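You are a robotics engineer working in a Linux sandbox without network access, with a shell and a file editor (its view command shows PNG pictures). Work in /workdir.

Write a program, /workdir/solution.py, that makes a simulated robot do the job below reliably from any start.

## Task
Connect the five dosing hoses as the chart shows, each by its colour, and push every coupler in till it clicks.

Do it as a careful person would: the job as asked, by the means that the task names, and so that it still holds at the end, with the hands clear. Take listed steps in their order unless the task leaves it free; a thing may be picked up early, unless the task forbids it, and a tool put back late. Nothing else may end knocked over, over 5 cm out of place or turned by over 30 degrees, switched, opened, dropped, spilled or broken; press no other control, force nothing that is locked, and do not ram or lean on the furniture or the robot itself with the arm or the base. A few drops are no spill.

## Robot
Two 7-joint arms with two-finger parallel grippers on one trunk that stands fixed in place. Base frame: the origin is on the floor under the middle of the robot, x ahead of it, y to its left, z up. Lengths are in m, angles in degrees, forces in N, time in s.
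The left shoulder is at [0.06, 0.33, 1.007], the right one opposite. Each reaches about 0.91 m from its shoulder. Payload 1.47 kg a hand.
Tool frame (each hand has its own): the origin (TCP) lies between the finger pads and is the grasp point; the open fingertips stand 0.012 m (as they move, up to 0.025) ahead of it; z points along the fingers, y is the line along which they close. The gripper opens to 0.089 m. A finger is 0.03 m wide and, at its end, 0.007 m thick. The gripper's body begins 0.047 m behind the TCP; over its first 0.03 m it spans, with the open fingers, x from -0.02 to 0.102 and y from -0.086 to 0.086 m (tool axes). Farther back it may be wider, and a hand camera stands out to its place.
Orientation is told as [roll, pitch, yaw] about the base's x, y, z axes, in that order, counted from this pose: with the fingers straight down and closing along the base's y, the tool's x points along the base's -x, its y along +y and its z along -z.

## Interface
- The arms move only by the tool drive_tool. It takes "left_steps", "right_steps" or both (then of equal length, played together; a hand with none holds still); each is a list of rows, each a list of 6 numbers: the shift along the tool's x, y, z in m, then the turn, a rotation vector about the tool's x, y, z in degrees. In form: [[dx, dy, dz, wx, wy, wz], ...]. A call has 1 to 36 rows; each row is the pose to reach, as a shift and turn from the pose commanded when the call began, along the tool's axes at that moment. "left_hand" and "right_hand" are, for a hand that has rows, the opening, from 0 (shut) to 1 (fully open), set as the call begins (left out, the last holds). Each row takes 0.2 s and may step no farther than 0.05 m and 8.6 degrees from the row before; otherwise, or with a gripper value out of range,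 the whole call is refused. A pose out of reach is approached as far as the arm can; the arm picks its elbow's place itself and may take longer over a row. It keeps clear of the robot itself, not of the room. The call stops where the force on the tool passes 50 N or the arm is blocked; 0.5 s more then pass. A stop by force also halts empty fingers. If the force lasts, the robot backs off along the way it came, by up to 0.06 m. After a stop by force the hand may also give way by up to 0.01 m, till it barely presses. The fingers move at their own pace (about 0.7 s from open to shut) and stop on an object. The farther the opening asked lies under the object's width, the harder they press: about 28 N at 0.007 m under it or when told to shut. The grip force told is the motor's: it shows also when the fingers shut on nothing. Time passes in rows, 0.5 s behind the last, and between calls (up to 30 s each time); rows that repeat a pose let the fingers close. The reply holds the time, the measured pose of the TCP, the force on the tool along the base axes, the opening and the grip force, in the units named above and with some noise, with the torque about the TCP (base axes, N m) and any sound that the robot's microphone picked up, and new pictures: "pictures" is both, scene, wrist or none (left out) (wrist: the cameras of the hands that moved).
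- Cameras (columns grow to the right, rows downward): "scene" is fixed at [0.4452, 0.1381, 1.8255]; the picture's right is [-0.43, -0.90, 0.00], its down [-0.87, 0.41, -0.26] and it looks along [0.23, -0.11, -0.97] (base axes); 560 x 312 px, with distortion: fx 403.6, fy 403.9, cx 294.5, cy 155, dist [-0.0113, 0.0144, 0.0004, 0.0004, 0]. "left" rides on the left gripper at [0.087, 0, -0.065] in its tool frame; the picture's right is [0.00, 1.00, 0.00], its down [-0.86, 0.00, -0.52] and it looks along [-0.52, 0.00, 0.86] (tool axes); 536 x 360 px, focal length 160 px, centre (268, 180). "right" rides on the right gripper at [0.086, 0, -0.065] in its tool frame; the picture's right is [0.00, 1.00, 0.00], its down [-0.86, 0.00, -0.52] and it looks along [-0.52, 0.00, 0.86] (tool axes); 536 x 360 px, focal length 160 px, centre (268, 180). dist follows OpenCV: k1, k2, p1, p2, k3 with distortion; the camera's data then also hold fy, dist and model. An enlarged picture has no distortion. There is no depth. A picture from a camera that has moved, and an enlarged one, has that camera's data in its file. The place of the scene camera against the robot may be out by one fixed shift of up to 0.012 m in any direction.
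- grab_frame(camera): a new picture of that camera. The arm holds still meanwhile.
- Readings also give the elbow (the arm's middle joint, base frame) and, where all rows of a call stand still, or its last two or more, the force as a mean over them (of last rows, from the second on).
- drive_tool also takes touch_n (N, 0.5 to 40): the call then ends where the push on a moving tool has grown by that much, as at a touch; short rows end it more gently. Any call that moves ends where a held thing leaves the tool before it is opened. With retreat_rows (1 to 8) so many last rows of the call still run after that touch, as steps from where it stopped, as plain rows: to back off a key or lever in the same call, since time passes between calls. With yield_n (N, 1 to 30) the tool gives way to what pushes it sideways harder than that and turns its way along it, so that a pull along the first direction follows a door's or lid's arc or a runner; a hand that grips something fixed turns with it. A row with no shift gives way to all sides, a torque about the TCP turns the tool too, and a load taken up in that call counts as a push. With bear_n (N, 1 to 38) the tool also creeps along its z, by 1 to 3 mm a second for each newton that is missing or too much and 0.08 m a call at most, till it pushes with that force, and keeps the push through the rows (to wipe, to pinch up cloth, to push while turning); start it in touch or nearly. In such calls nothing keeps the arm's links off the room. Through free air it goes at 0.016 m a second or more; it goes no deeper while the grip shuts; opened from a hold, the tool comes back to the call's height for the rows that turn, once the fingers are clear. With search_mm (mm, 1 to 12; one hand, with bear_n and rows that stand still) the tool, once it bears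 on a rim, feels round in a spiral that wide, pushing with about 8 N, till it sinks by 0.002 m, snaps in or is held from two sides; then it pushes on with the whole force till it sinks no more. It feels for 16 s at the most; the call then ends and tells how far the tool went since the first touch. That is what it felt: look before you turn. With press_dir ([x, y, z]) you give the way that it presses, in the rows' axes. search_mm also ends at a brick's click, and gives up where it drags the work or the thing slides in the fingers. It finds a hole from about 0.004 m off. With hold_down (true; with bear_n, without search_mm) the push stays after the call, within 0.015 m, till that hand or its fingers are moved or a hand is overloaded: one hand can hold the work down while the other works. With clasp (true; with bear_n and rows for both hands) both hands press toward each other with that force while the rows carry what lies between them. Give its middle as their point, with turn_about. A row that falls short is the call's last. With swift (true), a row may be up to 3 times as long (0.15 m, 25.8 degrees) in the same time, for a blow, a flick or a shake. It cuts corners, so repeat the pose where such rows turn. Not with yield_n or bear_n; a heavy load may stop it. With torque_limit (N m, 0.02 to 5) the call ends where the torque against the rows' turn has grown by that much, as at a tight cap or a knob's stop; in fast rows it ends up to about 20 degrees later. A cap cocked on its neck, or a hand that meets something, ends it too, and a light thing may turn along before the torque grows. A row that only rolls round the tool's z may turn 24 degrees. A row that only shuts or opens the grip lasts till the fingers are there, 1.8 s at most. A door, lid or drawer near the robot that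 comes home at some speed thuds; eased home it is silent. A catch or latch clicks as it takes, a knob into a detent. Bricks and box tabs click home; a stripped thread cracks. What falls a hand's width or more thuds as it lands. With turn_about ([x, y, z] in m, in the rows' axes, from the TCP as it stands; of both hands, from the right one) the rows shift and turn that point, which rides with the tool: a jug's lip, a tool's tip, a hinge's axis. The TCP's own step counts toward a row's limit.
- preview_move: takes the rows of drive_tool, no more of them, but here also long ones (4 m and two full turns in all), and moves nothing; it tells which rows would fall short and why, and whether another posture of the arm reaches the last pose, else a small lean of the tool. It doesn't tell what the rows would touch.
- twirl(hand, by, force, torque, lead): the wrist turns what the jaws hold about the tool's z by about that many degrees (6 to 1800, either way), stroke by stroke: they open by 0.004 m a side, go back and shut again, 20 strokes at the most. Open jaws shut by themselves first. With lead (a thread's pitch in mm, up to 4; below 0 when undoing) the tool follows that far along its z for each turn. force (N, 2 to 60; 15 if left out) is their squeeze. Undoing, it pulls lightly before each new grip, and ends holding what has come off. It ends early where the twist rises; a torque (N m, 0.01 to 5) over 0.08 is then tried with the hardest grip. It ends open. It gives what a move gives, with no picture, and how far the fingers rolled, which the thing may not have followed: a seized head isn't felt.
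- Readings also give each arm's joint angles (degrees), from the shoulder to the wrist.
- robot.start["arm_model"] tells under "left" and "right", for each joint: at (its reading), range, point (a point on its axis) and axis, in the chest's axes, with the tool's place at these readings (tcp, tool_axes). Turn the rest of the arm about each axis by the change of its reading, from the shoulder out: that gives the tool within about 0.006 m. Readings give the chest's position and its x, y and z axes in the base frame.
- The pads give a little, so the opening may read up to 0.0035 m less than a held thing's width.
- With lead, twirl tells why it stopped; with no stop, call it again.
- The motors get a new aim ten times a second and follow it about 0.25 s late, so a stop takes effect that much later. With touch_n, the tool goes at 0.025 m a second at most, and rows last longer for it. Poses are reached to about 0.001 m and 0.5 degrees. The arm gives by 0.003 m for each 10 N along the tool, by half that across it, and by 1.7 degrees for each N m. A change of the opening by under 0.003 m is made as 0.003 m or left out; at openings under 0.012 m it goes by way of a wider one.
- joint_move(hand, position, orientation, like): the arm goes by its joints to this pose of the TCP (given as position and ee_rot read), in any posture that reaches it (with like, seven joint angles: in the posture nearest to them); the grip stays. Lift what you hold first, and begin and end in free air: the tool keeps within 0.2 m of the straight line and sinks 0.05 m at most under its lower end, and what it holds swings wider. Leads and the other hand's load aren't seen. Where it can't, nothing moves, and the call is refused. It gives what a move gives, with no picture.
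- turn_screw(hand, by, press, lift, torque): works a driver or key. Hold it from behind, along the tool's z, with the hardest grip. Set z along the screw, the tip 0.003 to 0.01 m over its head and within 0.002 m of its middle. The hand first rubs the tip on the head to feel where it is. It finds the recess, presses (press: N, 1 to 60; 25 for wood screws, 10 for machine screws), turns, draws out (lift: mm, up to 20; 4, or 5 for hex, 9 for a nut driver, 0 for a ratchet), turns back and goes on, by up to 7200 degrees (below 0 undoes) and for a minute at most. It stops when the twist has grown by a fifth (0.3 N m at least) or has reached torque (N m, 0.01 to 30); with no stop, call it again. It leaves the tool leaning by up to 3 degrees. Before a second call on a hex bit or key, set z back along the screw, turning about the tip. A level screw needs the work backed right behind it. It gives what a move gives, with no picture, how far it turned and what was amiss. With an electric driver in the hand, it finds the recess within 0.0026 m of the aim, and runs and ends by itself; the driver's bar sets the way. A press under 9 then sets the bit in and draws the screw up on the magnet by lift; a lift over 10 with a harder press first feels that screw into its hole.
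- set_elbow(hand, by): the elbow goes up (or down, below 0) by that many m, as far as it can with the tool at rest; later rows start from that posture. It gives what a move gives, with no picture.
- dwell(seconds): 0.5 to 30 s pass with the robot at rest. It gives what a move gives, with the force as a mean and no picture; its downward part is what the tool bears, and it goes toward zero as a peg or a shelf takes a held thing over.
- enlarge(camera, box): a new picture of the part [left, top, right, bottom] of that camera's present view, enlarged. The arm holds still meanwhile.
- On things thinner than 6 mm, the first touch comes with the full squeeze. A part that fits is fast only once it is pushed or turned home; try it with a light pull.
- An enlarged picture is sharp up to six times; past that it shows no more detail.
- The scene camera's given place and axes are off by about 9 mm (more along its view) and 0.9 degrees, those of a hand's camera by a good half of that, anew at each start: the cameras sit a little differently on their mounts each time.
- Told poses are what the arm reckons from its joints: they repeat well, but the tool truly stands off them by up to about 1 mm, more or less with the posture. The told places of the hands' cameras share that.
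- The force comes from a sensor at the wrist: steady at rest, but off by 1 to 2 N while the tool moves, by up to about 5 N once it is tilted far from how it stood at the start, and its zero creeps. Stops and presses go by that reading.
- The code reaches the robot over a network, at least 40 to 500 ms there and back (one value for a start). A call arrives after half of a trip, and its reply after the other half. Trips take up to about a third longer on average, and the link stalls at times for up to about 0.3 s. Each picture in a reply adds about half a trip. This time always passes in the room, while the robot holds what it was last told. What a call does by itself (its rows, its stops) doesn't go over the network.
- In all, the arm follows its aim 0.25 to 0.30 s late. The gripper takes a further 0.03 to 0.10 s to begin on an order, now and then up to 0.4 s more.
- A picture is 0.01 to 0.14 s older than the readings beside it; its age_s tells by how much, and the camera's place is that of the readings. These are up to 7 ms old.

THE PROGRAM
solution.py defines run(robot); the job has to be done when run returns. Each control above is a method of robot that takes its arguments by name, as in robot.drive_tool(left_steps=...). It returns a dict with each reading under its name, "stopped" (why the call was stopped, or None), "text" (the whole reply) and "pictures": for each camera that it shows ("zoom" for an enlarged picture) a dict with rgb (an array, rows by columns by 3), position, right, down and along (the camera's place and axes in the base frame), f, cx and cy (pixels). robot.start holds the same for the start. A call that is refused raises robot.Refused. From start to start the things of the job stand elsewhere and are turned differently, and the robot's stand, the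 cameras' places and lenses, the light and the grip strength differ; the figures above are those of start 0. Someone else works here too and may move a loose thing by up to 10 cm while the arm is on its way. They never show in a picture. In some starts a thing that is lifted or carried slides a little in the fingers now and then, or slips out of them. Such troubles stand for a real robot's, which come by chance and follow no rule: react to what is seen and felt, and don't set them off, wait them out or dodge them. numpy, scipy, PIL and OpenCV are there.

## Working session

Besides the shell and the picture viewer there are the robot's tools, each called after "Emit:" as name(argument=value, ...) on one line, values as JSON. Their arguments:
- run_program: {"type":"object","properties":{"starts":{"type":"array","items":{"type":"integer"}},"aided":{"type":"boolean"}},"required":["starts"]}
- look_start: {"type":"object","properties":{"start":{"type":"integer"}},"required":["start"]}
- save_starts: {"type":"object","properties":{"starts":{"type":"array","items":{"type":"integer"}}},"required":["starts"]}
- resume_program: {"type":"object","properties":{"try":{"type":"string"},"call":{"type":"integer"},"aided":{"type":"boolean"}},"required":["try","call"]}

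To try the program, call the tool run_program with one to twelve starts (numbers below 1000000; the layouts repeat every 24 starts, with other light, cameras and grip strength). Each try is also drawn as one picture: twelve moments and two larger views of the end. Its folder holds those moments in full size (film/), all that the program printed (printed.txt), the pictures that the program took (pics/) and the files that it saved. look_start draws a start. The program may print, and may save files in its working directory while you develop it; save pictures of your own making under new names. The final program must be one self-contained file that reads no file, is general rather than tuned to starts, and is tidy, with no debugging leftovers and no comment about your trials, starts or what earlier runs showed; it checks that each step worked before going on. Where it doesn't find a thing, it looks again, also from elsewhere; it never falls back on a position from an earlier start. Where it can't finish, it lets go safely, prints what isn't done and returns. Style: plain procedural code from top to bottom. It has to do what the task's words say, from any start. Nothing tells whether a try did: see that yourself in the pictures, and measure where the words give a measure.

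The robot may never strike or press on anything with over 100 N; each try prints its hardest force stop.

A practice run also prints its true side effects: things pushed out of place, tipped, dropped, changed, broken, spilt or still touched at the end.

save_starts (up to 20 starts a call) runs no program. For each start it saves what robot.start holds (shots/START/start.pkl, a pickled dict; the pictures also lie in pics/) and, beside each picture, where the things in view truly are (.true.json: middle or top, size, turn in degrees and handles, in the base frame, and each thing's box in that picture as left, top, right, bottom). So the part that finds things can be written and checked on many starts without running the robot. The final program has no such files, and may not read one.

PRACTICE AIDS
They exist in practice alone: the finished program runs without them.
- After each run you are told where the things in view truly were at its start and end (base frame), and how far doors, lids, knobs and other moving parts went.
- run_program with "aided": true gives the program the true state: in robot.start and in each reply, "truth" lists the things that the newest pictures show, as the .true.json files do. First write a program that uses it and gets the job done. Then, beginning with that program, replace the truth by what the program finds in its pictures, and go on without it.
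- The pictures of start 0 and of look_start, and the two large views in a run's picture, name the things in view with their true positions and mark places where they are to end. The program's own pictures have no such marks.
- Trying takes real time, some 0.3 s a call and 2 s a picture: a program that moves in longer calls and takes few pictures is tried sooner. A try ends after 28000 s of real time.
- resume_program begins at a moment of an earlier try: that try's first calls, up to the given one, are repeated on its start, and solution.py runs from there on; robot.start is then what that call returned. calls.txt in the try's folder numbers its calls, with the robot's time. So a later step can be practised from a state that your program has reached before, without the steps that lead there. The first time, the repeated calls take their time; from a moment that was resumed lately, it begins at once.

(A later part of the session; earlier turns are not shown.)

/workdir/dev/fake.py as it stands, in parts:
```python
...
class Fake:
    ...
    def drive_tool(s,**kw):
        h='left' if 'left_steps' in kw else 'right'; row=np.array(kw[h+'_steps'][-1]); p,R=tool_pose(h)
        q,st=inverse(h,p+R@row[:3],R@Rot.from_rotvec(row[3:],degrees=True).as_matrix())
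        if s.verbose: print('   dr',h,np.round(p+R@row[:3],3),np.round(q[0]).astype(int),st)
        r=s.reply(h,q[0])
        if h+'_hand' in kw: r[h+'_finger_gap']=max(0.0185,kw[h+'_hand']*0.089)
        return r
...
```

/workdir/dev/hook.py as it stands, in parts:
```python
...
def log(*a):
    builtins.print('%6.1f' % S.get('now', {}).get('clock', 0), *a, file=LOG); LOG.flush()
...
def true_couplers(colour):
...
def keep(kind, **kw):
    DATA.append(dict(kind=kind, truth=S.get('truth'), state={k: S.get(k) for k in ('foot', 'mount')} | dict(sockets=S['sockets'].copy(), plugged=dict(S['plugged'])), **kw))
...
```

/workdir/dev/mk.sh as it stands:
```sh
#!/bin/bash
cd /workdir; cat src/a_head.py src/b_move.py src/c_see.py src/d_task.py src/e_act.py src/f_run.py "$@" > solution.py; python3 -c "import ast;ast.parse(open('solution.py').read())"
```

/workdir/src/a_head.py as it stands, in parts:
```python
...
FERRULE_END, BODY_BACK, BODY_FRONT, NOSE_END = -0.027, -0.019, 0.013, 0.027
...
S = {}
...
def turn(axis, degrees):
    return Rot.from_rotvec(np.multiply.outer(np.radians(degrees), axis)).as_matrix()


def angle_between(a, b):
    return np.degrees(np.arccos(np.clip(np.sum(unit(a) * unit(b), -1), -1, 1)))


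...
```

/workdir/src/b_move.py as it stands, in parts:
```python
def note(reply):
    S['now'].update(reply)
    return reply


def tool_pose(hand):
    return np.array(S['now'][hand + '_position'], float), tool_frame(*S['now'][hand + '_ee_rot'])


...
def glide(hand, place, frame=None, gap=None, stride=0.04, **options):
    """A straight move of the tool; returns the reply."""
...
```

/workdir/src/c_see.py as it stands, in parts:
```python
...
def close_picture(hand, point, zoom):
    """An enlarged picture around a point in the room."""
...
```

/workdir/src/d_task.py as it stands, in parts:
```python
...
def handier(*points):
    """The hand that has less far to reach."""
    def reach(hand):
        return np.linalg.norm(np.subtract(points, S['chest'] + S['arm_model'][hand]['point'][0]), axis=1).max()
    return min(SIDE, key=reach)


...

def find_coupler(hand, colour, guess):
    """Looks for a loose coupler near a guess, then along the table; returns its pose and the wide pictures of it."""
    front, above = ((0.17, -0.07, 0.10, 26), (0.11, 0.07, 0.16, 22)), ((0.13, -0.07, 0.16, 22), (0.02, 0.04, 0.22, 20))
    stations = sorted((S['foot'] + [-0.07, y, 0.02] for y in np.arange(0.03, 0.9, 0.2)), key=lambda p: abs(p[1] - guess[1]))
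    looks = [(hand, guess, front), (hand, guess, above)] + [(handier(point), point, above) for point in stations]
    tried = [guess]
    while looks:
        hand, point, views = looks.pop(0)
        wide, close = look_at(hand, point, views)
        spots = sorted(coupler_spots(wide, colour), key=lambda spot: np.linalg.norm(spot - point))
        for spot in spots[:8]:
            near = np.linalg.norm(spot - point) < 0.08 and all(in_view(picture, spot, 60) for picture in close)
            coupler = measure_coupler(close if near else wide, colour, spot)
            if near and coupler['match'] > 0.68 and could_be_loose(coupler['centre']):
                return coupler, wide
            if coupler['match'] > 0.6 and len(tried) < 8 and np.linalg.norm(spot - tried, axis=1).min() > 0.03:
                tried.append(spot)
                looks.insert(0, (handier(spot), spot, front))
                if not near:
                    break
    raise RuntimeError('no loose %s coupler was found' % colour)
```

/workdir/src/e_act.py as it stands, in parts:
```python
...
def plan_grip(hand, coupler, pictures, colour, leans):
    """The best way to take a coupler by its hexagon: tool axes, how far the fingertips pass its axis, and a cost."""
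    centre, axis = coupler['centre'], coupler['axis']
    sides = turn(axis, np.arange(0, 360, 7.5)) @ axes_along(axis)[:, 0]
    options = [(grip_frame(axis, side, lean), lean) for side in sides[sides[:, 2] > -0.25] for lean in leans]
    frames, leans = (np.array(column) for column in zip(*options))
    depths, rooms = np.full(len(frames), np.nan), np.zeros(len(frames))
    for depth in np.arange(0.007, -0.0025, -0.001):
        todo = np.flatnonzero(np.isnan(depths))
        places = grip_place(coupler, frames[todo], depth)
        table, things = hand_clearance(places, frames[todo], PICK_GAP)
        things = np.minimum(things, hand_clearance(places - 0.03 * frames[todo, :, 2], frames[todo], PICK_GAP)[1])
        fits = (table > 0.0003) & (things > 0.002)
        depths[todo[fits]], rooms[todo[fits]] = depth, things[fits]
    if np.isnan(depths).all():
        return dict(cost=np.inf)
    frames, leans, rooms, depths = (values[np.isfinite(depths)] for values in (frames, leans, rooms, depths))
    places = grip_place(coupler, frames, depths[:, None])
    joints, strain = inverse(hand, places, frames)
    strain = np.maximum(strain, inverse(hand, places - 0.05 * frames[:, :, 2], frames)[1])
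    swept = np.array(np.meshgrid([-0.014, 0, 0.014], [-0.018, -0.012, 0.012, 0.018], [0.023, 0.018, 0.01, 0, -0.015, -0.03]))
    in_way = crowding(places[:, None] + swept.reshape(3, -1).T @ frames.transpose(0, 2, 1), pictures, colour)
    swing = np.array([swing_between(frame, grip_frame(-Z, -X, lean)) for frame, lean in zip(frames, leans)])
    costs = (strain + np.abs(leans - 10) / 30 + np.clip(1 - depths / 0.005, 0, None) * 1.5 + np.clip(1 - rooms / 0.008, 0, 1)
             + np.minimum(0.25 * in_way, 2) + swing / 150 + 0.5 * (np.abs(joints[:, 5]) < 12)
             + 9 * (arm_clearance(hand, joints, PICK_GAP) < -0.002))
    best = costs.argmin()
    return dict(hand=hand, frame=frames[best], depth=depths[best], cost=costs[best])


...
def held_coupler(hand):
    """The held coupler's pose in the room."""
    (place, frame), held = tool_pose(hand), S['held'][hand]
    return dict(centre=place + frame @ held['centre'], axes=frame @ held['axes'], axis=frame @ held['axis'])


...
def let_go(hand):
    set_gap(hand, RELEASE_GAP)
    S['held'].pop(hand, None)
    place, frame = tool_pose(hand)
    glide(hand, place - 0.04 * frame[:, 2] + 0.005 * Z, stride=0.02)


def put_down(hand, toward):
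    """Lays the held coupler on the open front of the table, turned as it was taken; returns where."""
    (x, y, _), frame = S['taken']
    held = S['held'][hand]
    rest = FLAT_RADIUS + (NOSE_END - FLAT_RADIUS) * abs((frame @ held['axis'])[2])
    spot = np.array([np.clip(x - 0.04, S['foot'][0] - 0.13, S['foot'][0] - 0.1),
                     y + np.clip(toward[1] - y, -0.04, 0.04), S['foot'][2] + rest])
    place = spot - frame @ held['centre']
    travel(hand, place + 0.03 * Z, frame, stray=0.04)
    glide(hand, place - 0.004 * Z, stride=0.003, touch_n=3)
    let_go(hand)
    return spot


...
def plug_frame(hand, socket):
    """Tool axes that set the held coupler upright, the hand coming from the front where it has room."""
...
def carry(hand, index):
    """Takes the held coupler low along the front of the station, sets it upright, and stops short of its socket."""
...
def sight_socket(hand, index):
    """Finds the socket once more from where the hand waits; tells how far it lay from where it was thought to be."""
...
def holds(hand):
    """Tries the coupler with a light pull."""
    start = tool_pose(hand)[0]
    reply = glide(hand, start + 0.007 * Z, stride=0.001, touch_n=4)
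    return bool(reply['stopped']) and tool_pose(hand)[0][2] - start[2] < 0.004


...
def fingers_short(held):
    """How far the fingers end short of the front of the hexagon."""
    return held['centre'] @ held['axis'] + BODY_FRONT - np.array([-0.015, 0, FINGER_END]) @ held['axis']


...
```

View /workdir/runs/011_start0/fits0.png

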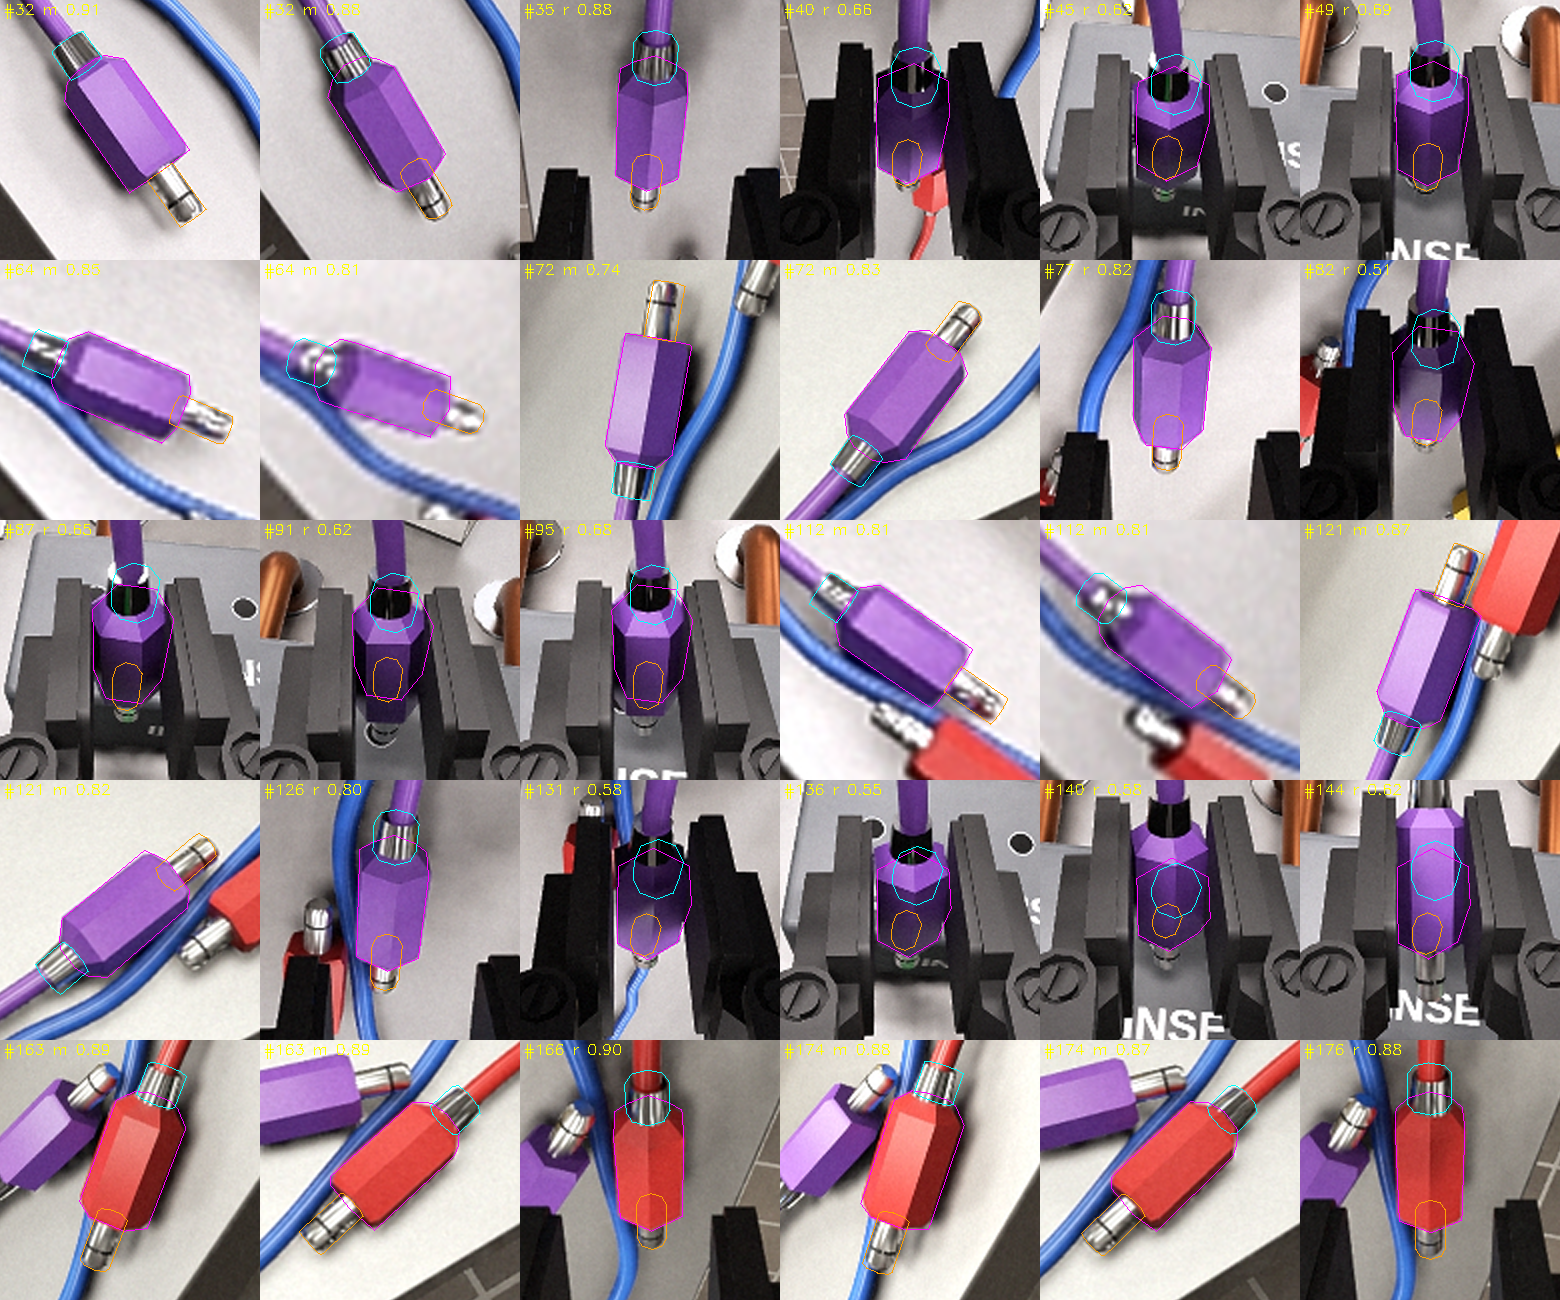

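```bash
cd /workdir && grep -v "grab_frame\|enlarge" runs/011_start8/log.txt | cut -c1-250 | sed -n '20,135p' | grep -v "joint"
```

```text
  44.8   spots green 4 [[0.64, -0.246, 0.751], [0.639, -0.229, 0.764], [0.623, -0.539, 0.75], [0.647, -0.252, 0.72]]
  44.8 survey [ 0.7315 -0.5157  0.7409] [0.7136 0.2926 0.8969 0.7128 0.1629 0.8969] {'left': array([-0.0003, -0.0005,  0.0143, -0.0014, -0.0064, -0.0012]), 'right': array([ 0.0005, -0.0051, -0.007 , -0.008 , -0.0082, -0.0013])} {'yellow': np.float64(
  44.8 === END red {} [[0.567, -0.098, 0.751], [0.584, -0.521, 0.748]]
  54.4   spots red 2 [[0.566, -0.097, 0.754], [0.584, -0.517, 0.754]]
  54.4   measure red [ 0.5669 -0.0946  0.7496] [-0.03  1.   -0.  ] match 0.89 err [ 0.9 -0.6  1.6] tilt 90/90 ang 1
  54.4   grip left cost 0.80 depth 0.005 lean 10 z [-0.01  0.17 -0.98]
  54.4   grip right cost 0.82 depth 0.005 lean 10 z [-0.01  0.17 -0.98]
  58.6 #36 drive l {'left_hand': 0.28} [0.3796, 0.52, 1.0602] [-31 -33   0 136   0  62   0]  F [-1.0, -0.3, -0.3] gap 0.0248  
  66.2   refit free moved [1.3 0.9 0.6] turned 3.4 match 0.88 err [ 0.  -1.9  0.8] tilt 87/90 ang 3
  66.2 #40 drive l  [0.5675, -0.113, 0.7889] [ 44  61   0  52  -7  74 -42]  F [-0.7, -0.2, -0.5] gap 0.0248  
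  68.3 #41 drive l {'touch_n': 3} [0.566, -0.108, 0.7673] [ 43  61   0  55  -7  71 -42]  F [-1.0, -0.2, 0.3] gap 0.0248  
  70.6 #42 drive l {'left_hand': 0.0} [0.5659, -0.108, 0.7676] [ 43  61   0  55  -7  71 -42]  F [-1.0, -0.3, 0.4] gap 0.0185  
  71.9 #43 drive l {'touch_n': 8} [0.5662, -0.108, 0.8019] [ 43  59   0  54  -7  75 -43]  F [-0.8, -0.3, -1.1] gap 0.0185  
  74.2   refit held moved [ 0.1  0.5 -0.6] turned 3.1 match 0.67 err [-0.6 -2.1  1. ] tilt 84/90 ang 6
  74.2   held [-0.0087  0.0005  0.0197] lean 16.3 short 0.0054
  79.6   socket 3 [ 0.7257 -0.0465  0.8112] was [ 0.7264 -0.0467  0.8112]
  79.6   refit held moved [ 2.3 -1.7 -2. ] turned 5.7 match 0.52 err [-2.2  1.5  5.4] tilt 6/7 ang 14
  79.6   held [-0.0063 -0.0012  0.0178] lean 22.0 short 0.0022
  79.6 #50 drive l  [0.7124, -0.0405, 0.8593] [ 35  52  -3  99  12 -40  -5]  F [-1.7, 0.6, 0.2] gap 0.0185  
  81.7 #51 drive l {'bear_n': 22, 'search_mm': 6} [0.7098, -0.0402, 0.8452] [ 35  60  -3  96  11 -52  -4]  F [-1.0, 0.7, 0.9] gap 0.0185 stopped in row 3 (left hand): it sank and bears again, or is held from two sides; the commanded pose ['the left t
  89.0 #52 drive l {'touch_n': 8} [0.7098, -0.0407, 0.86] [ 35  57  -3  97  11 -50  -5]  F [-1.8, 0.7, 0.2] gap 0.0185  
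  90.5   refit held moved [ 1.3  0.5 -0.3] turned 4.5 match 0.53 err [-2.5  1.6  6. ] tilt 13/4 ang 16
  90.5   held [-0.005  -0.0007  0.0175] lean 26.6 short 0.0007
  90.5 !!! RECOVER RuntimeError: the fingers cover the front of the red coupler
  97.2 #58 drive l {'touch_n': 3} [0.6015, -0.1037, 0.7717] [ 42  73  -1  32  -6  81 -46]  F [-0.5, -0.2, -0.2] gap 0.0185 stopped in row 12 (left hand): the force on the tool changed by as much as was asked; the commanded  
 100.3 #59 drive l {'left_hand': 0.34} [0.6015, -0.1037, 0.7717] [ 42  73  -1  32  -6  81 -46]  F [-0.4, -0.1, -0.4] gap 0.0301  
 101.6 #60 drive l  [0.6011, -0.1067, 0.7942] [ 42  75  -4  26  -4  86 -47]  F [-0.8, -0.3, -0.4] gap 0.0301  
 102.7   let go {}
 102.7 === END red {} [[0.602, -0.096, 0.754], [0.584, -0.521, 0.748]]
 113.5   spots red 1 [[0.601, -0.093, 0.751]]
 113.5   measure red [ 0.6005 -0.0902  0.7491] [-0.14  0.99 -0.05] match 0.88 err [ 0.5 -1.2  0.1] tilt 87/87 ang 4
 113.5   grip left cost 1.02 depth 0.006 lean 10 z [-0.02  0.12 -0.99]
 113.5   grip right cost 0.77 depth 0.006 lean 10 z [-0.02  0.12 -0.99]
 113.5 #69 drive r {'right_hand': 0.28} [0.4917, -0.0256, 0.9145] [ 28   2   7 132  -1  24   1]  F [0.2, 0.0, 0.4] gap 0.0245  
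 119.9   refit free moved [0.1 0.4 0.3] turned 2.8 match 0.88 err [ 0.2 -1.3 -0.3] tilt 84/87 ang 6
 119.9 #72 drive r  [0.6012, -0.1029, 0.7877] [ 20  34   1 101   9  44  96]  F [0.1, -0.2, 0.0] gap 0.0245  
 121.2 #73 drive r {'touch_n': 3} [0.602, -0.1014, 0.7683] [ 20  36   1 101   9  42  96]  F [0.1, -0.3, 0.0] gap 0.0245  
 123.3 #74 drive r {'right_hand': 0.0} [0.6019, -0.1004, 0.7701] [ 20  36   1 101   9  42  96]  F [-0.5, 0.7, 2.9] gap 0.0185  
 124.8 #75 drive r {'touch_n': 8} [0.602, -0.102, 0.8029] [ 20  33   1 100   9  46  97]  F [0.1, -0.2, -0.2] gap 0.0185  
 127.1   refit held moved [ 0.6 -0.8 -1.4] turned 1.1 match 0.71 err [ 1.4 -2.6  0.7] tilt 83/88 ang 7
 127.1   held [-0.0081 -0.0008  0.0194] lean 13.9 short 0.0050
 133.9   socket 3 [ 0.7264 -0.0467  0.8112] was [ 0.7264 -0.0467  0.8112]
 133.9   refit held moved [ 2.4  0.8 -1.3] turned 2.1 match 0.59 err [-1.  -0.4  5.2] tilt 2/5 ang 10
 133.9   held [-0.0057 -0.      0.0181] lean 15.9 short 0.0022
 133.9 #83 drive r  [0.7112, -0.0525, 0.8566] [ 25  52   0 109   6 -55  -2]  F [1.0, -0.3, 0.2] gap 0.0185  
 136.2 #84 drive r {'bear_n': 22, 'search_mm': 6} [0.7084, -0.0519, 0.8369] [ 26  58   0 105   7 -62  -4]  F [0.6, -0.9, 1.6] gap 0.0185 stopped in row 3 (right hand): it sank and bears again, or is held from two sides; the commanded pos ['the right 
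 144.9 #85 drive r {'touch_n': 4} [0.7084, -0.0519, 0.837] [ 26  58   0 105   7 -62  -4]  F [0.7, -0.9, -0.6] gap 0.0185 stopped in row 5 (right hand): the force on the tool changed by as much as was asked; the commanded  
 146.5 #86 drive r {'right_hand': 0.34} [0.7084, -0.0519, 0.837] [ 26  58   0 105   7 -62  -4]  F [0.9, -0.3, 0.8] gap 0.0301  
 147.8 #87 drive r  [0.6713, -0.0651, 0.85] [ 26  52   0 116   7 -66  -3]  F [1.0, -0.3, 0.5] gap 0.0301  
 149.3   let go {3: 'red'}
 149.3 === END red {3: 'red'} [[0.6, -0.09, 0.749], [0.642, -0.326, 0.761]]
 153.3   spots red 2 [[0.687, -0.318, 0.779], [0.67, -0.351, 0.765]]
 153.3   measure red [ 0.6713 -0.3536  0.7573] [-0.18 -0.78 -0.6 ] match 0.81 err [ 0.3 -0.6  1.3] tilt 53/60 ang 9
 153.3   grip right cost 1.26 depth 0.004 lean 10 z [ 0.74  0.11 -0.66]
 153.3 #94 drive r {'right_hand': 0.28} [0.5317, -0.2556, 0.9208] [  6  -7   3 141   1  24  -1]  F [0.5, -0.1, 0.0] gap 0.0248  
 157.7   refit free moved [-0.  -0.5  0. ] turned 2.2 match 0.79 err [ 0.1 -0.4  1.1] tilt 55/60 ang 6
 157.7 #97 drive r  [0.6424, -0.3507, 0.7887] [-12  35   2 133 -21 -38 -45]  F [0.6, -0.3, 0.0] gap 0.0248  
 159.0 #98 drive r {'touch_n': 3} [0.6556, -0.3492, 0.7779] [-12  38   3 130 -21 -36 -46]  F [-0.1, -0.1, 0.2] gap 0.0248 stopped in row 8 (right hand): the force on the tool changed by as much as was asked; the commanded  
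 161.4 #99 drive r {'right_hand': 0.0} [0.656, -0.3498, 0.7803] [-12  38   2 130 -21 -37 -46]  F [-0.6, -0.5, 4.4] gap 0.0101  
 162.9 #100 drive r {'touch_n': 8} [0.6556, -0.3494, 0.8126] [-14  32   4 132 -24 -32 -43]  F [0.8, -0.3, -0.1] gap 0.0091  
 165.2 !!! RECOVER RuntimeError: the red coupler is not between the fingers
 166.2 #102 drive r {'touch_n': 3} [0.6158, -0.3495, 0.7876] [-12  34   1 139 -21 -41 -46]  F [0.3, -0.2, 0.1] gap 0.0 stopped in row 11 (right hand): the force on the tool changed by as much as was asked; the commanded 
 169.0 #103 drive r {'right_hand': 0.34} [0.6149, -0.3501, 0.7875] [-12  33   1 139 -21 -41 -46]  F [0.7, 0.0, 0.3] gap 0.0301  
 170.5 #104 drive r  [0.5853, -0.3545, 0.8187] [-14  25   1 146 -24 -40 -45]  F [0.7, 0.2, 0.3] gap 0.0301  
 172.0   let go {3: 'red'}
 172.0 === END purple {3: 'red'} [[0.588, 0.331, 0.749], [0.578, -0.012, 0.752]]
 176.1   spots purple 1 [[0.576, -0.011, 0.754]]
 176.1   measure purple [ 0.5781 -0.0142  0.7478] [ 0.02 -1.   -0.07] match 0.88 err [ 1.1 -1.2 -0.2] tilt 86/90 ang 4
 176.1   grip right cost 1.81 depth 0.005 lean 10 z [ 0.   -0.11 -0.99]
 176.1 #111 drive r {'right_hand': 0.28} [0.4682, 0.0581, 0.9124] [ 44   9   0 124   0  25   0]  F [0.5, -0.3, 0.2] gap 0.0248  
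 180.4   refit free moved [-1.  -0.3 -0. ] turned 2.4 match 0.86 err [ 0.8 -2.2 -0.1] tilt 85/90 ang 5
 180.4 #114 drive r  [0.5776, -0.0019, 0.7885] [ 34  42   0  86  -6  55 -53]  F [0.2, 0.2, 0.0] gap 0.0248  
 181.7 #115 drive r {'touch_n': 3} [0.5785, -0.0036, 0.7691] [ 34  44   0  87  -6  53 -53]  F [-0.1, 0.0, 2.2] gap 0.0248  
 183.9 #116 drive r {'right_hand': 0.0} [0.5787, -0.0039, 0.7691] [ 34  44   0  87  -6  53 -54]  F [1.4, 0.7, 3.0] gap 0.0185  
 185.2 #117 drive r {'touch_n': 8} [0.5785, -0.0042, 0.8023] [ 34  40   0  86  -6  57 -54]  F [0.0, 0.3, -0.4] gap 0.0185  
 187.5   refit held moved [-2.5  0.7 -0.7] turned 7.1 match 0.62 err [ 0.5 -4.2  0. ] tilt 78/91 ang 14
 187.5   held [-0.0118  0.0007  0.0216] lean 17.9 short 0.0089
 193.2   socket 7 [ 0.7306 -0.3759  0.7862] was [ 0.7312 -0.3757  0.7862]
 193.2   refit held moved [2.6 0.2 1.4] turned 0.3 match 0.58 err [ 0.9 -1.5 -1.1] tilt 0/13 ang 15
 193.2   held [-0.0092  0.0008  0.0231] lean 18.1 short 0.0068
 193.2 #124 drive r  [0.7114, -0.3743, 0.8378] [ -1  48  -2 121   2 -61   0]  F [0.5, 0.1, -0.2] gap 0.0185  
 195.2 #125 drive r {'bear_n': 22, 'search_mm': 6} [0.7089, -0.3644, 0.8247] [  0  51  -2 120   2 -63   0]  F [-2.4, -2.2, 8.7] gap 0.0185  ['the right tool went since the first touch: [-0.0025, 0.0094, -0.0013]']
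 213.2 #126 drive r {'touch_n': 8} [0.7086, -0.3616, 0.8355] [  0  48  -2 122   2 -61   0]  F [0.6, -0.3, -0.2] gap 0.0185  
 214.7   refit held moved [-0.7  0.4 -2.7] turned 2.3 match 0.58 err [-1.3 -1.1 -2.3] tilt 2/20 ang 23
```

View /workdir/runs/011_start8/film.png

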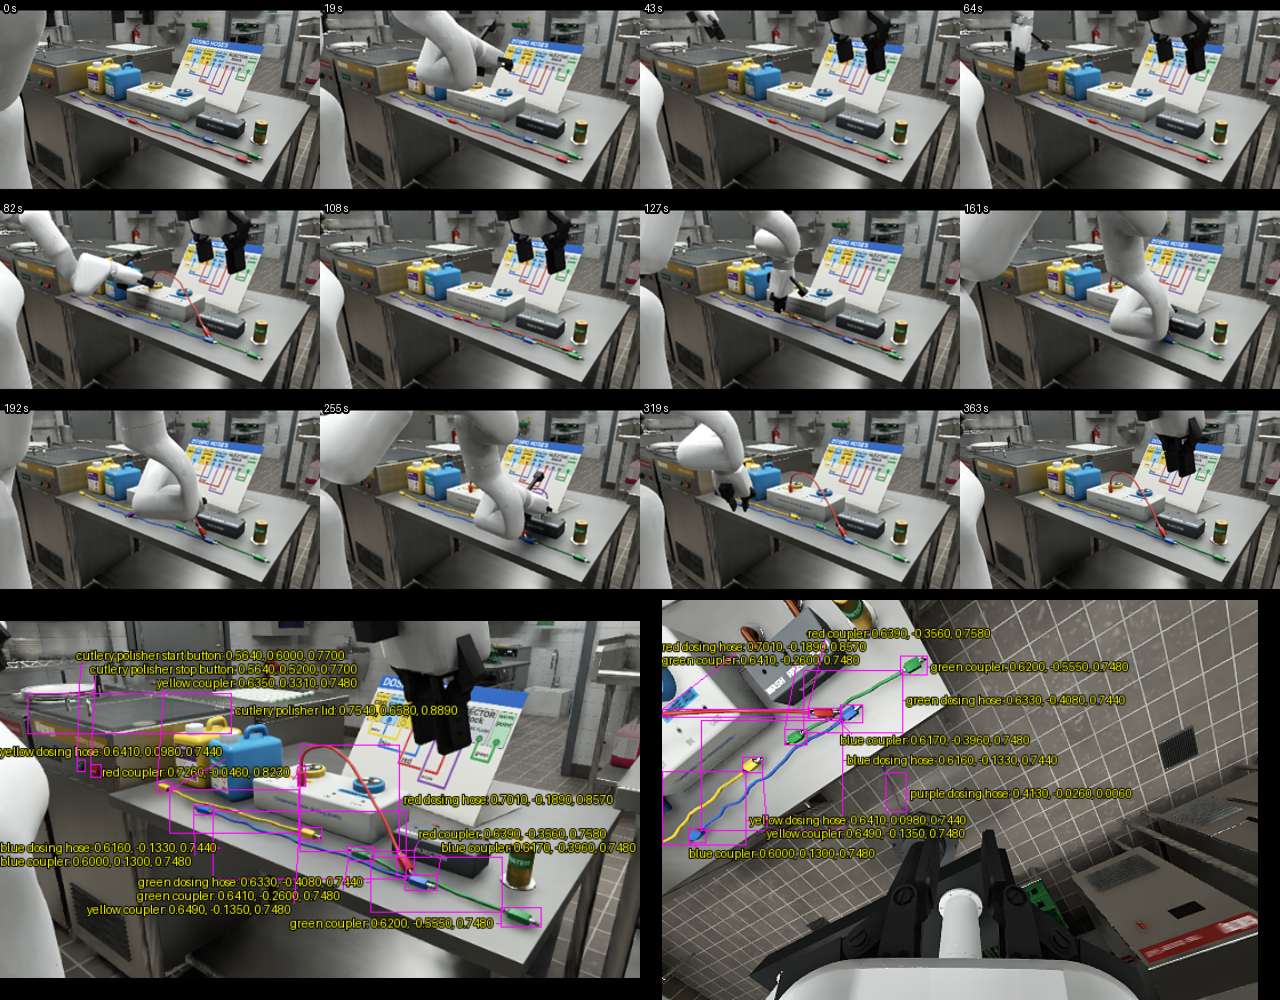

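```bash
cd /workdir && grep "bear_n" runs/011_start8/log.txt | cut -c1-20,130-420; python3 - <<'EOF'
p='src/e_act.py'; s=open(p).read()
s=s.replace("np.arange(0.007, -0.0025, -0.001)","np.arange(0.009, -0.0025, -0.001)")
s=s.replace("np.clip(1 - depths / 0.005, 0, None) * 1.5","2.5 * (1 - depths / 0.009) ** 2").replace("swing / 150","swing / 250")
s=s.replace('''    (x, y, _), frame = S['taken']
''','''    (x, y, _), frame = S['taken']
    y = held_coupler(hand)['centre'][1]
''')
open(p,'w').write(s)
p='src/d_task.py'; s=open(p).read()
s=s.replace("def find_coupler(hand, colour, guess):","def find_coupler(hand, colour, guess):")
s=s.replace("""            if coupler['match'] > 0.6 and""","""            if coupler['match'] > 0.6 and""")
s=s.replace("looks.insert(0, (handier(spot), spot, front))","looks.insert(0, (hand if abs(spot[1] - point[1]) < 0.15 else handier(spot), spot, front))")
open(p,'w').write(s)
EOF
cat > dev/aid.py <<'EOF'
def true_held(hand, colour):
    place, frame = tool_pose(hand)
    T = true_couplers(colour)
    if not T: return None
    t = min(T, key=lambda t: np.linalg.norm(t['centre'] - place))
    if np.linalg.norm(t['centre'] - place) > 0.05: return None
    a = np.radians(np.arange(-30, 60, 0.25)); U = np.column_stack([-np.cos(a), 0 * a, np.sin(a)]); W = U @ frame.T
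    cost = ((angle_between(W, -Z) - t['tilt']) / 0.7) ** 2 + (0 if t['axis'] is None else (angle_between(W, t['axis']) / 3) ** 2) + (angle_between(U, S['held'][hand]['axis']) / 8) ** 2
    u = U[cost.argmin()]; c = frame.T @ (t['centre'] - place)
    return dict(centre=c, axis=u, axes=np.column_stack([np.cross(Y, u), Y, u]))
def check_hold(hand, colour):
    if not 0.013 < S['now'][hand + '_finger_gap'] < 0.0205:
        raise RuntimeError('the %s coupler is not between the fingers' % colour)
    pic = close_picture(hand, held_coupler(hand)['centre'], 4)
    t = true_held(hand, colour); was = S['held'][hand]
    keep('held', picture=pic, pose=tool_pose(hand), true=t, prior=was, colour=colour, gap=S['now'][hand + '_finger_gap'])
    if t is not None: S['held'][hand] = t
    lean = lambda h: 90 - angle_between(Z, h['axis'])
    log('  held', 'TRUE' if t else 'none', S['held'][hand]['centre'], 'lean %.1f' % lean(S['held'][hand]), 'was', was['centre'], '%.1f' % lean(was), 'short %.4f' % fingers_short(S['held'][hand]))
EOF
cat > dev/x3.py <<'EOF'
def probe(hand, socket, frame, dx, dy, tilt):
    held = S['held'][hand]; f = turn(Y, tilt) @ frame; tip = held['centre'] + NOSE_END * held['axis']
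    p = socket + [dx, dy, 0] - f @ tip
    glide(hand, p + 0.004 * Z, f)
    glide(hand, p - 0.011 * Z, f, stride=0.0015, touch_n=3)
    q, g = tool_pose(hand); e = (q + g @ tip - socket) * 1000
    log('  PROBE dx %.1f dy %.1f tilt %d ->' % (dx * 1e3, dy * 1e3, tilt), e.round(1), S['now'][hand + '_ft_force'])
    glide(hand, q + Z * (0.004 - e[2] / 1000), g)
    return e[2]
_plug_in = plug_in
def plug_in(hand, colour, index):
    carry(hand, index); socket = sight_socket(hand, index); check_hold(hand, colour)
    frame = plug_frame(hand, socket)
    xs = np.arange(-4, 4.1, 1) / 1000
    d = np.array([probe(hand, socket, frame, x, 0, 0) for x in xs]); cx = xs[d < d.min() + 2].mean()
    check_hold(hand, colour)
    d = np.array([probe(hand, socket, frame, cx, y, 0) for y in xs]); cy = xs[d < d.min() + 2].mean()
    check_hold(hand, colour)
    for t in (3, -3, 6, -6, 9, -9, 13, -13): probe(hand, socket, frame, cx, cy, t)
    check_hold(hand, colour)
    frame = plug_frame(hand, socket); held = S['held'][hand]
    glide(hand, socket + [cx, cy, NOSE_END + 0.005] - frame @ held['centre'], frame)
    for f in (6, 9, 12, 15, 18, 22, 26, 30):
        r = note(S['robot'].drive_tool(**{hand + '_steps': [[0.0] * 6] * 10}, bear_n=f, press_dir=(tool_pose(hand)[1].T @ -Z).tolist()))
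        log('  PRESS', f, (held_coupler(hand)['centre'] - socket) * 1000, r['text'].split('\n')[-4:])
        if 'snap' in r['text']: break
    check_hold(hand, colour); log(holds(hand)); let_go(hand)
    raise KeyError('done')
EOF
dev/mk.sh dev/hook.py dev/aid.py dev/x3.py
```

```text
  81.7 #51 drive l { 0.0185 stopped in row 3 (left hand): it sank and bears again, or is held from two sides; the commanded pose ['the left tool went since the first touch: [-0.0036, 0.0009, -0.009]']
 136.2 #84 drive r { 0.0185 stopped in row 3 (right hand): it sank and bears again, or is held from two sides; the commanded pos ['the right tool went since the first touch: [-0.004, 0.0, -0.0111]', 'heard: snap']
 195.2 #125 drive r ap 0.0185  ['the right tool went since the first touch: [-0.0025, 0.0094, -0.0013]']
 216.0 #129 drive r p 0.0185  ['the right tool went since the first touch: [0.0023, 0.0102, -0.0014]']
 237.2 #133 drive r p 0.0185  ['the right tool went since the first touch: [0.0068, -0.0014, -0.0018]']
```

Emit:
run_program(starts=[0,8], aided=true)

```text
start 0: the program ran to its end; ended at 267 s after 137 calls; force stops 0; side effects: none; picture: runs/012_start0/film.png
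truly, at the start (base frame, m): blue dosing hose middle [0.605, 0.061, 0.744]; blue coupler middle [0.601, 0.324, 0.748], turned -29.0 degrees; blue coupler middle [0.609, -0.202, 0.748], turned -26.0 degrees; green dosing hose middle [0.652, -0.264, 0.744]; green coupler middle [0.662, -0.116, 0.748], turned -31.0 degrees; green coupler middle [0.641, -0.411, 0.748], turned -16.0 degrees; red dosing hose middle [0.587, -0.198, 0.744]; red coupler middle [0.578, 0.015, 0.748], turned 6.0 degrees; red coupler middle [0.596, -0.411, 0.748], turned 2.0 degrees; yellow dosing hose middle [0.644, 0.201, 0.744]; yellow coupler middle [0.627, 0.433, 0.748], turned 17.0 degrees; yellow coupler middle [0.662, -0.031, 0.748], turned 34.0 degrees; purple dosing hose middle [0.571, 0.265, 0.744]; purple coupler middle [0.578, 0.438, 0.748], turned -19.0 degrees; purple coupler middle [0.565, 0.092, 0.748], turned -18.0 degrees; rinse aid jerrycan middle [0.769, 0.259, 0.823], turned -88.0 degrees
truly, at the end (base frame, m): blue dosing hose middle [0.606, 0.06, 0.744]; blue coupler middle [0.601, 0.323, 0.748], turned 27.0 degrees; blue coupler middle [0.609, -0.203, 0.748], turned 27.0 degrees; green dosing hose middle [0.653, -0.264, 0.744]; green coupler middle [0.663, -0.116, 0.748], turned 25.0 degrees; green coupler middle [0.641, -0.412, 0.748], turned 4.0 degrees; red dosing hose middle [0.587, -0.198, 0.744]; red coupler middle [0.578, 0.015, 0.748], turned 36.0 degrees; red coupler middle [0.596, -0.411, 0.748], turned 33.0 degrees; yellow dosing hose middle [0.644, 0.201, 0.744]; yellow coupler middle [0.627, 0.433, 0.748], turned 17.0 degrees; yellow coupler middle [0.662, -0.031, 0.748], turned 34.0 degrees; purple dosing hose middle [0.686, -0.183, 0.846];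 purple coupler middle [0.614, -0.068, 0.76], turned 44.0 degrees; purple coupler middle [0.73, -0.275, 0.798], turned -175.0 degrees; cutlery polisher stop button middle [0.564, 0.62, 0.77], slid to -0.0 (shut 0.0, open 0.004)
truly, parts that move: cutlery polisher stop button slides from 0 (shut) to 4 (open) mm: -0 at the start, -0 to -0 on the way, -0 at the end
onnect_hose(colour)
    ~~~~~~~~~~~~^^^^^^^^
  File "solution.py", line 1011, in connect_hose
    connect_end(colour)
    ~~~~~~~~~~~^^^^^^^^
  File "solution.py", line 1093, in g
    r = f(*a, **k)
  File "solution.py", line 977, in connect_end
    plug_in(hand, colour, index)
    ~~~~~~~^^^^^^^^^^^^^^^^^^^^^
  File "solution.py", line 1172, in plug_in
    raise KeyError('done')
KeyError: 'done'

start 8: the program ran to its end; ended at 215 s after 141 calls; force stops 0; side effects: none; picture: runs/012_start8/film.png
truly, at the start (base frame, m): blue dosing hose middle [0.61, -0.13, 0.744]; blue coupler middle [0.599, 0.133, 0.748], turned -27.0 degrees; blue coupler middle [0.62, -0.392, 0.748], turned -25.0 degrees; green dosing hose middle [0.631, -0.389, 0.744]; green coupler middle [0.639, -0.241, 0.748], turned -31.0 degrees; green coupler middle [0.621, -0.537, 0.748], turned -16.0 degrees; red dosing hose middle [0.574, -0.307, 0.744]; red coupler middle [0.566, -0.094, 0.748], turned 5.0 degrees; red coupler middle [0.582, -0.519, 0.748], turned 2.0 degrees; yellow dosing hose middle [0.641, 0.098, 0.744]; yellow coupler middle [0.635, 0.331, 0.748], turned 15.0 degrees; yellow coupler middle [0.649, -0.135, 0.748], turned 29.0 degrees; purple dosing hose middle [0.582, 0.159, 0.744]; purple coupler middle [0.589, 0.332, 0.748], turned -19.0 degrees; purple coupler middle [0.577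, -0.013, 0.748], turned -18.0 degrees
truly, at the end (base frame, m): blue dosing hose middle [0.61, -0.13, 0.744]; blue coupler middle [0.599, 0.133, 0.748], turned 4.0 degrees; blue coupler middle [0.62, -0.392, 0.748], turned 56.0 degrees; green dosing hose middle [0.631, -0.389, 0.744]; green coupler middle [0.639, -0.241, 0.748], turned 2.0 degrees; green coupler middle [0.621, -0.537, 0.748], turned -5.0 degrees; red dosing hose middle [0.69, -0.185, 0.857]; red coupler middle [0.726, -0.046, 0.823], turned -21.0 degrees; red coupler middle [0.611, -0.339, 0.755], turned 159.0 degrees; yellow dosing hose middle [0.641, 0.098, 0.744]; yellow coupler middle [0.635, 0.331, 0.748], turned 15.0 degrees; yellow coupler middle [0.649, -0.135, 0.748], turned 29.0 degrees; purple dosing hose middle [0.582, 0.159, 0.744]; purple coupler middle [0.577, -0.013, 0.748], turned -18.0 degrees; rinse aid jerrycan middle [0.754, 0.156, 0.823], turned -101.0 degrees; detergent jerrycan middle [0.756, 0.296, 0.823], turned -87.0 degrees
truly, parts that move: cutlery polisher stop button slides from 0 (shut) to 4 (open) mm: -0 at the start, -0 to -0 on the way, -0 at the end
onnect_hose(colour)
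    ~~~~~~~~~~~~^^^^^^^^
  File "solution.py", line 1011, in connect_hose
    connect_end(colour)
    ~~~~~~~~~~~^^^^^^^^
  File "solution.py", line 1093, in g
    r = f(*a, **k)
  File "solution.py", line 977, in connect_end
    plug_in(hand, colour, index)
    ~~~~~~~^^^^^^^^^^^^^^^^^^^^^
  File "solution.py", line 1172, in plug_in
    raise KeyError('done')
KeyError: 'done'
```

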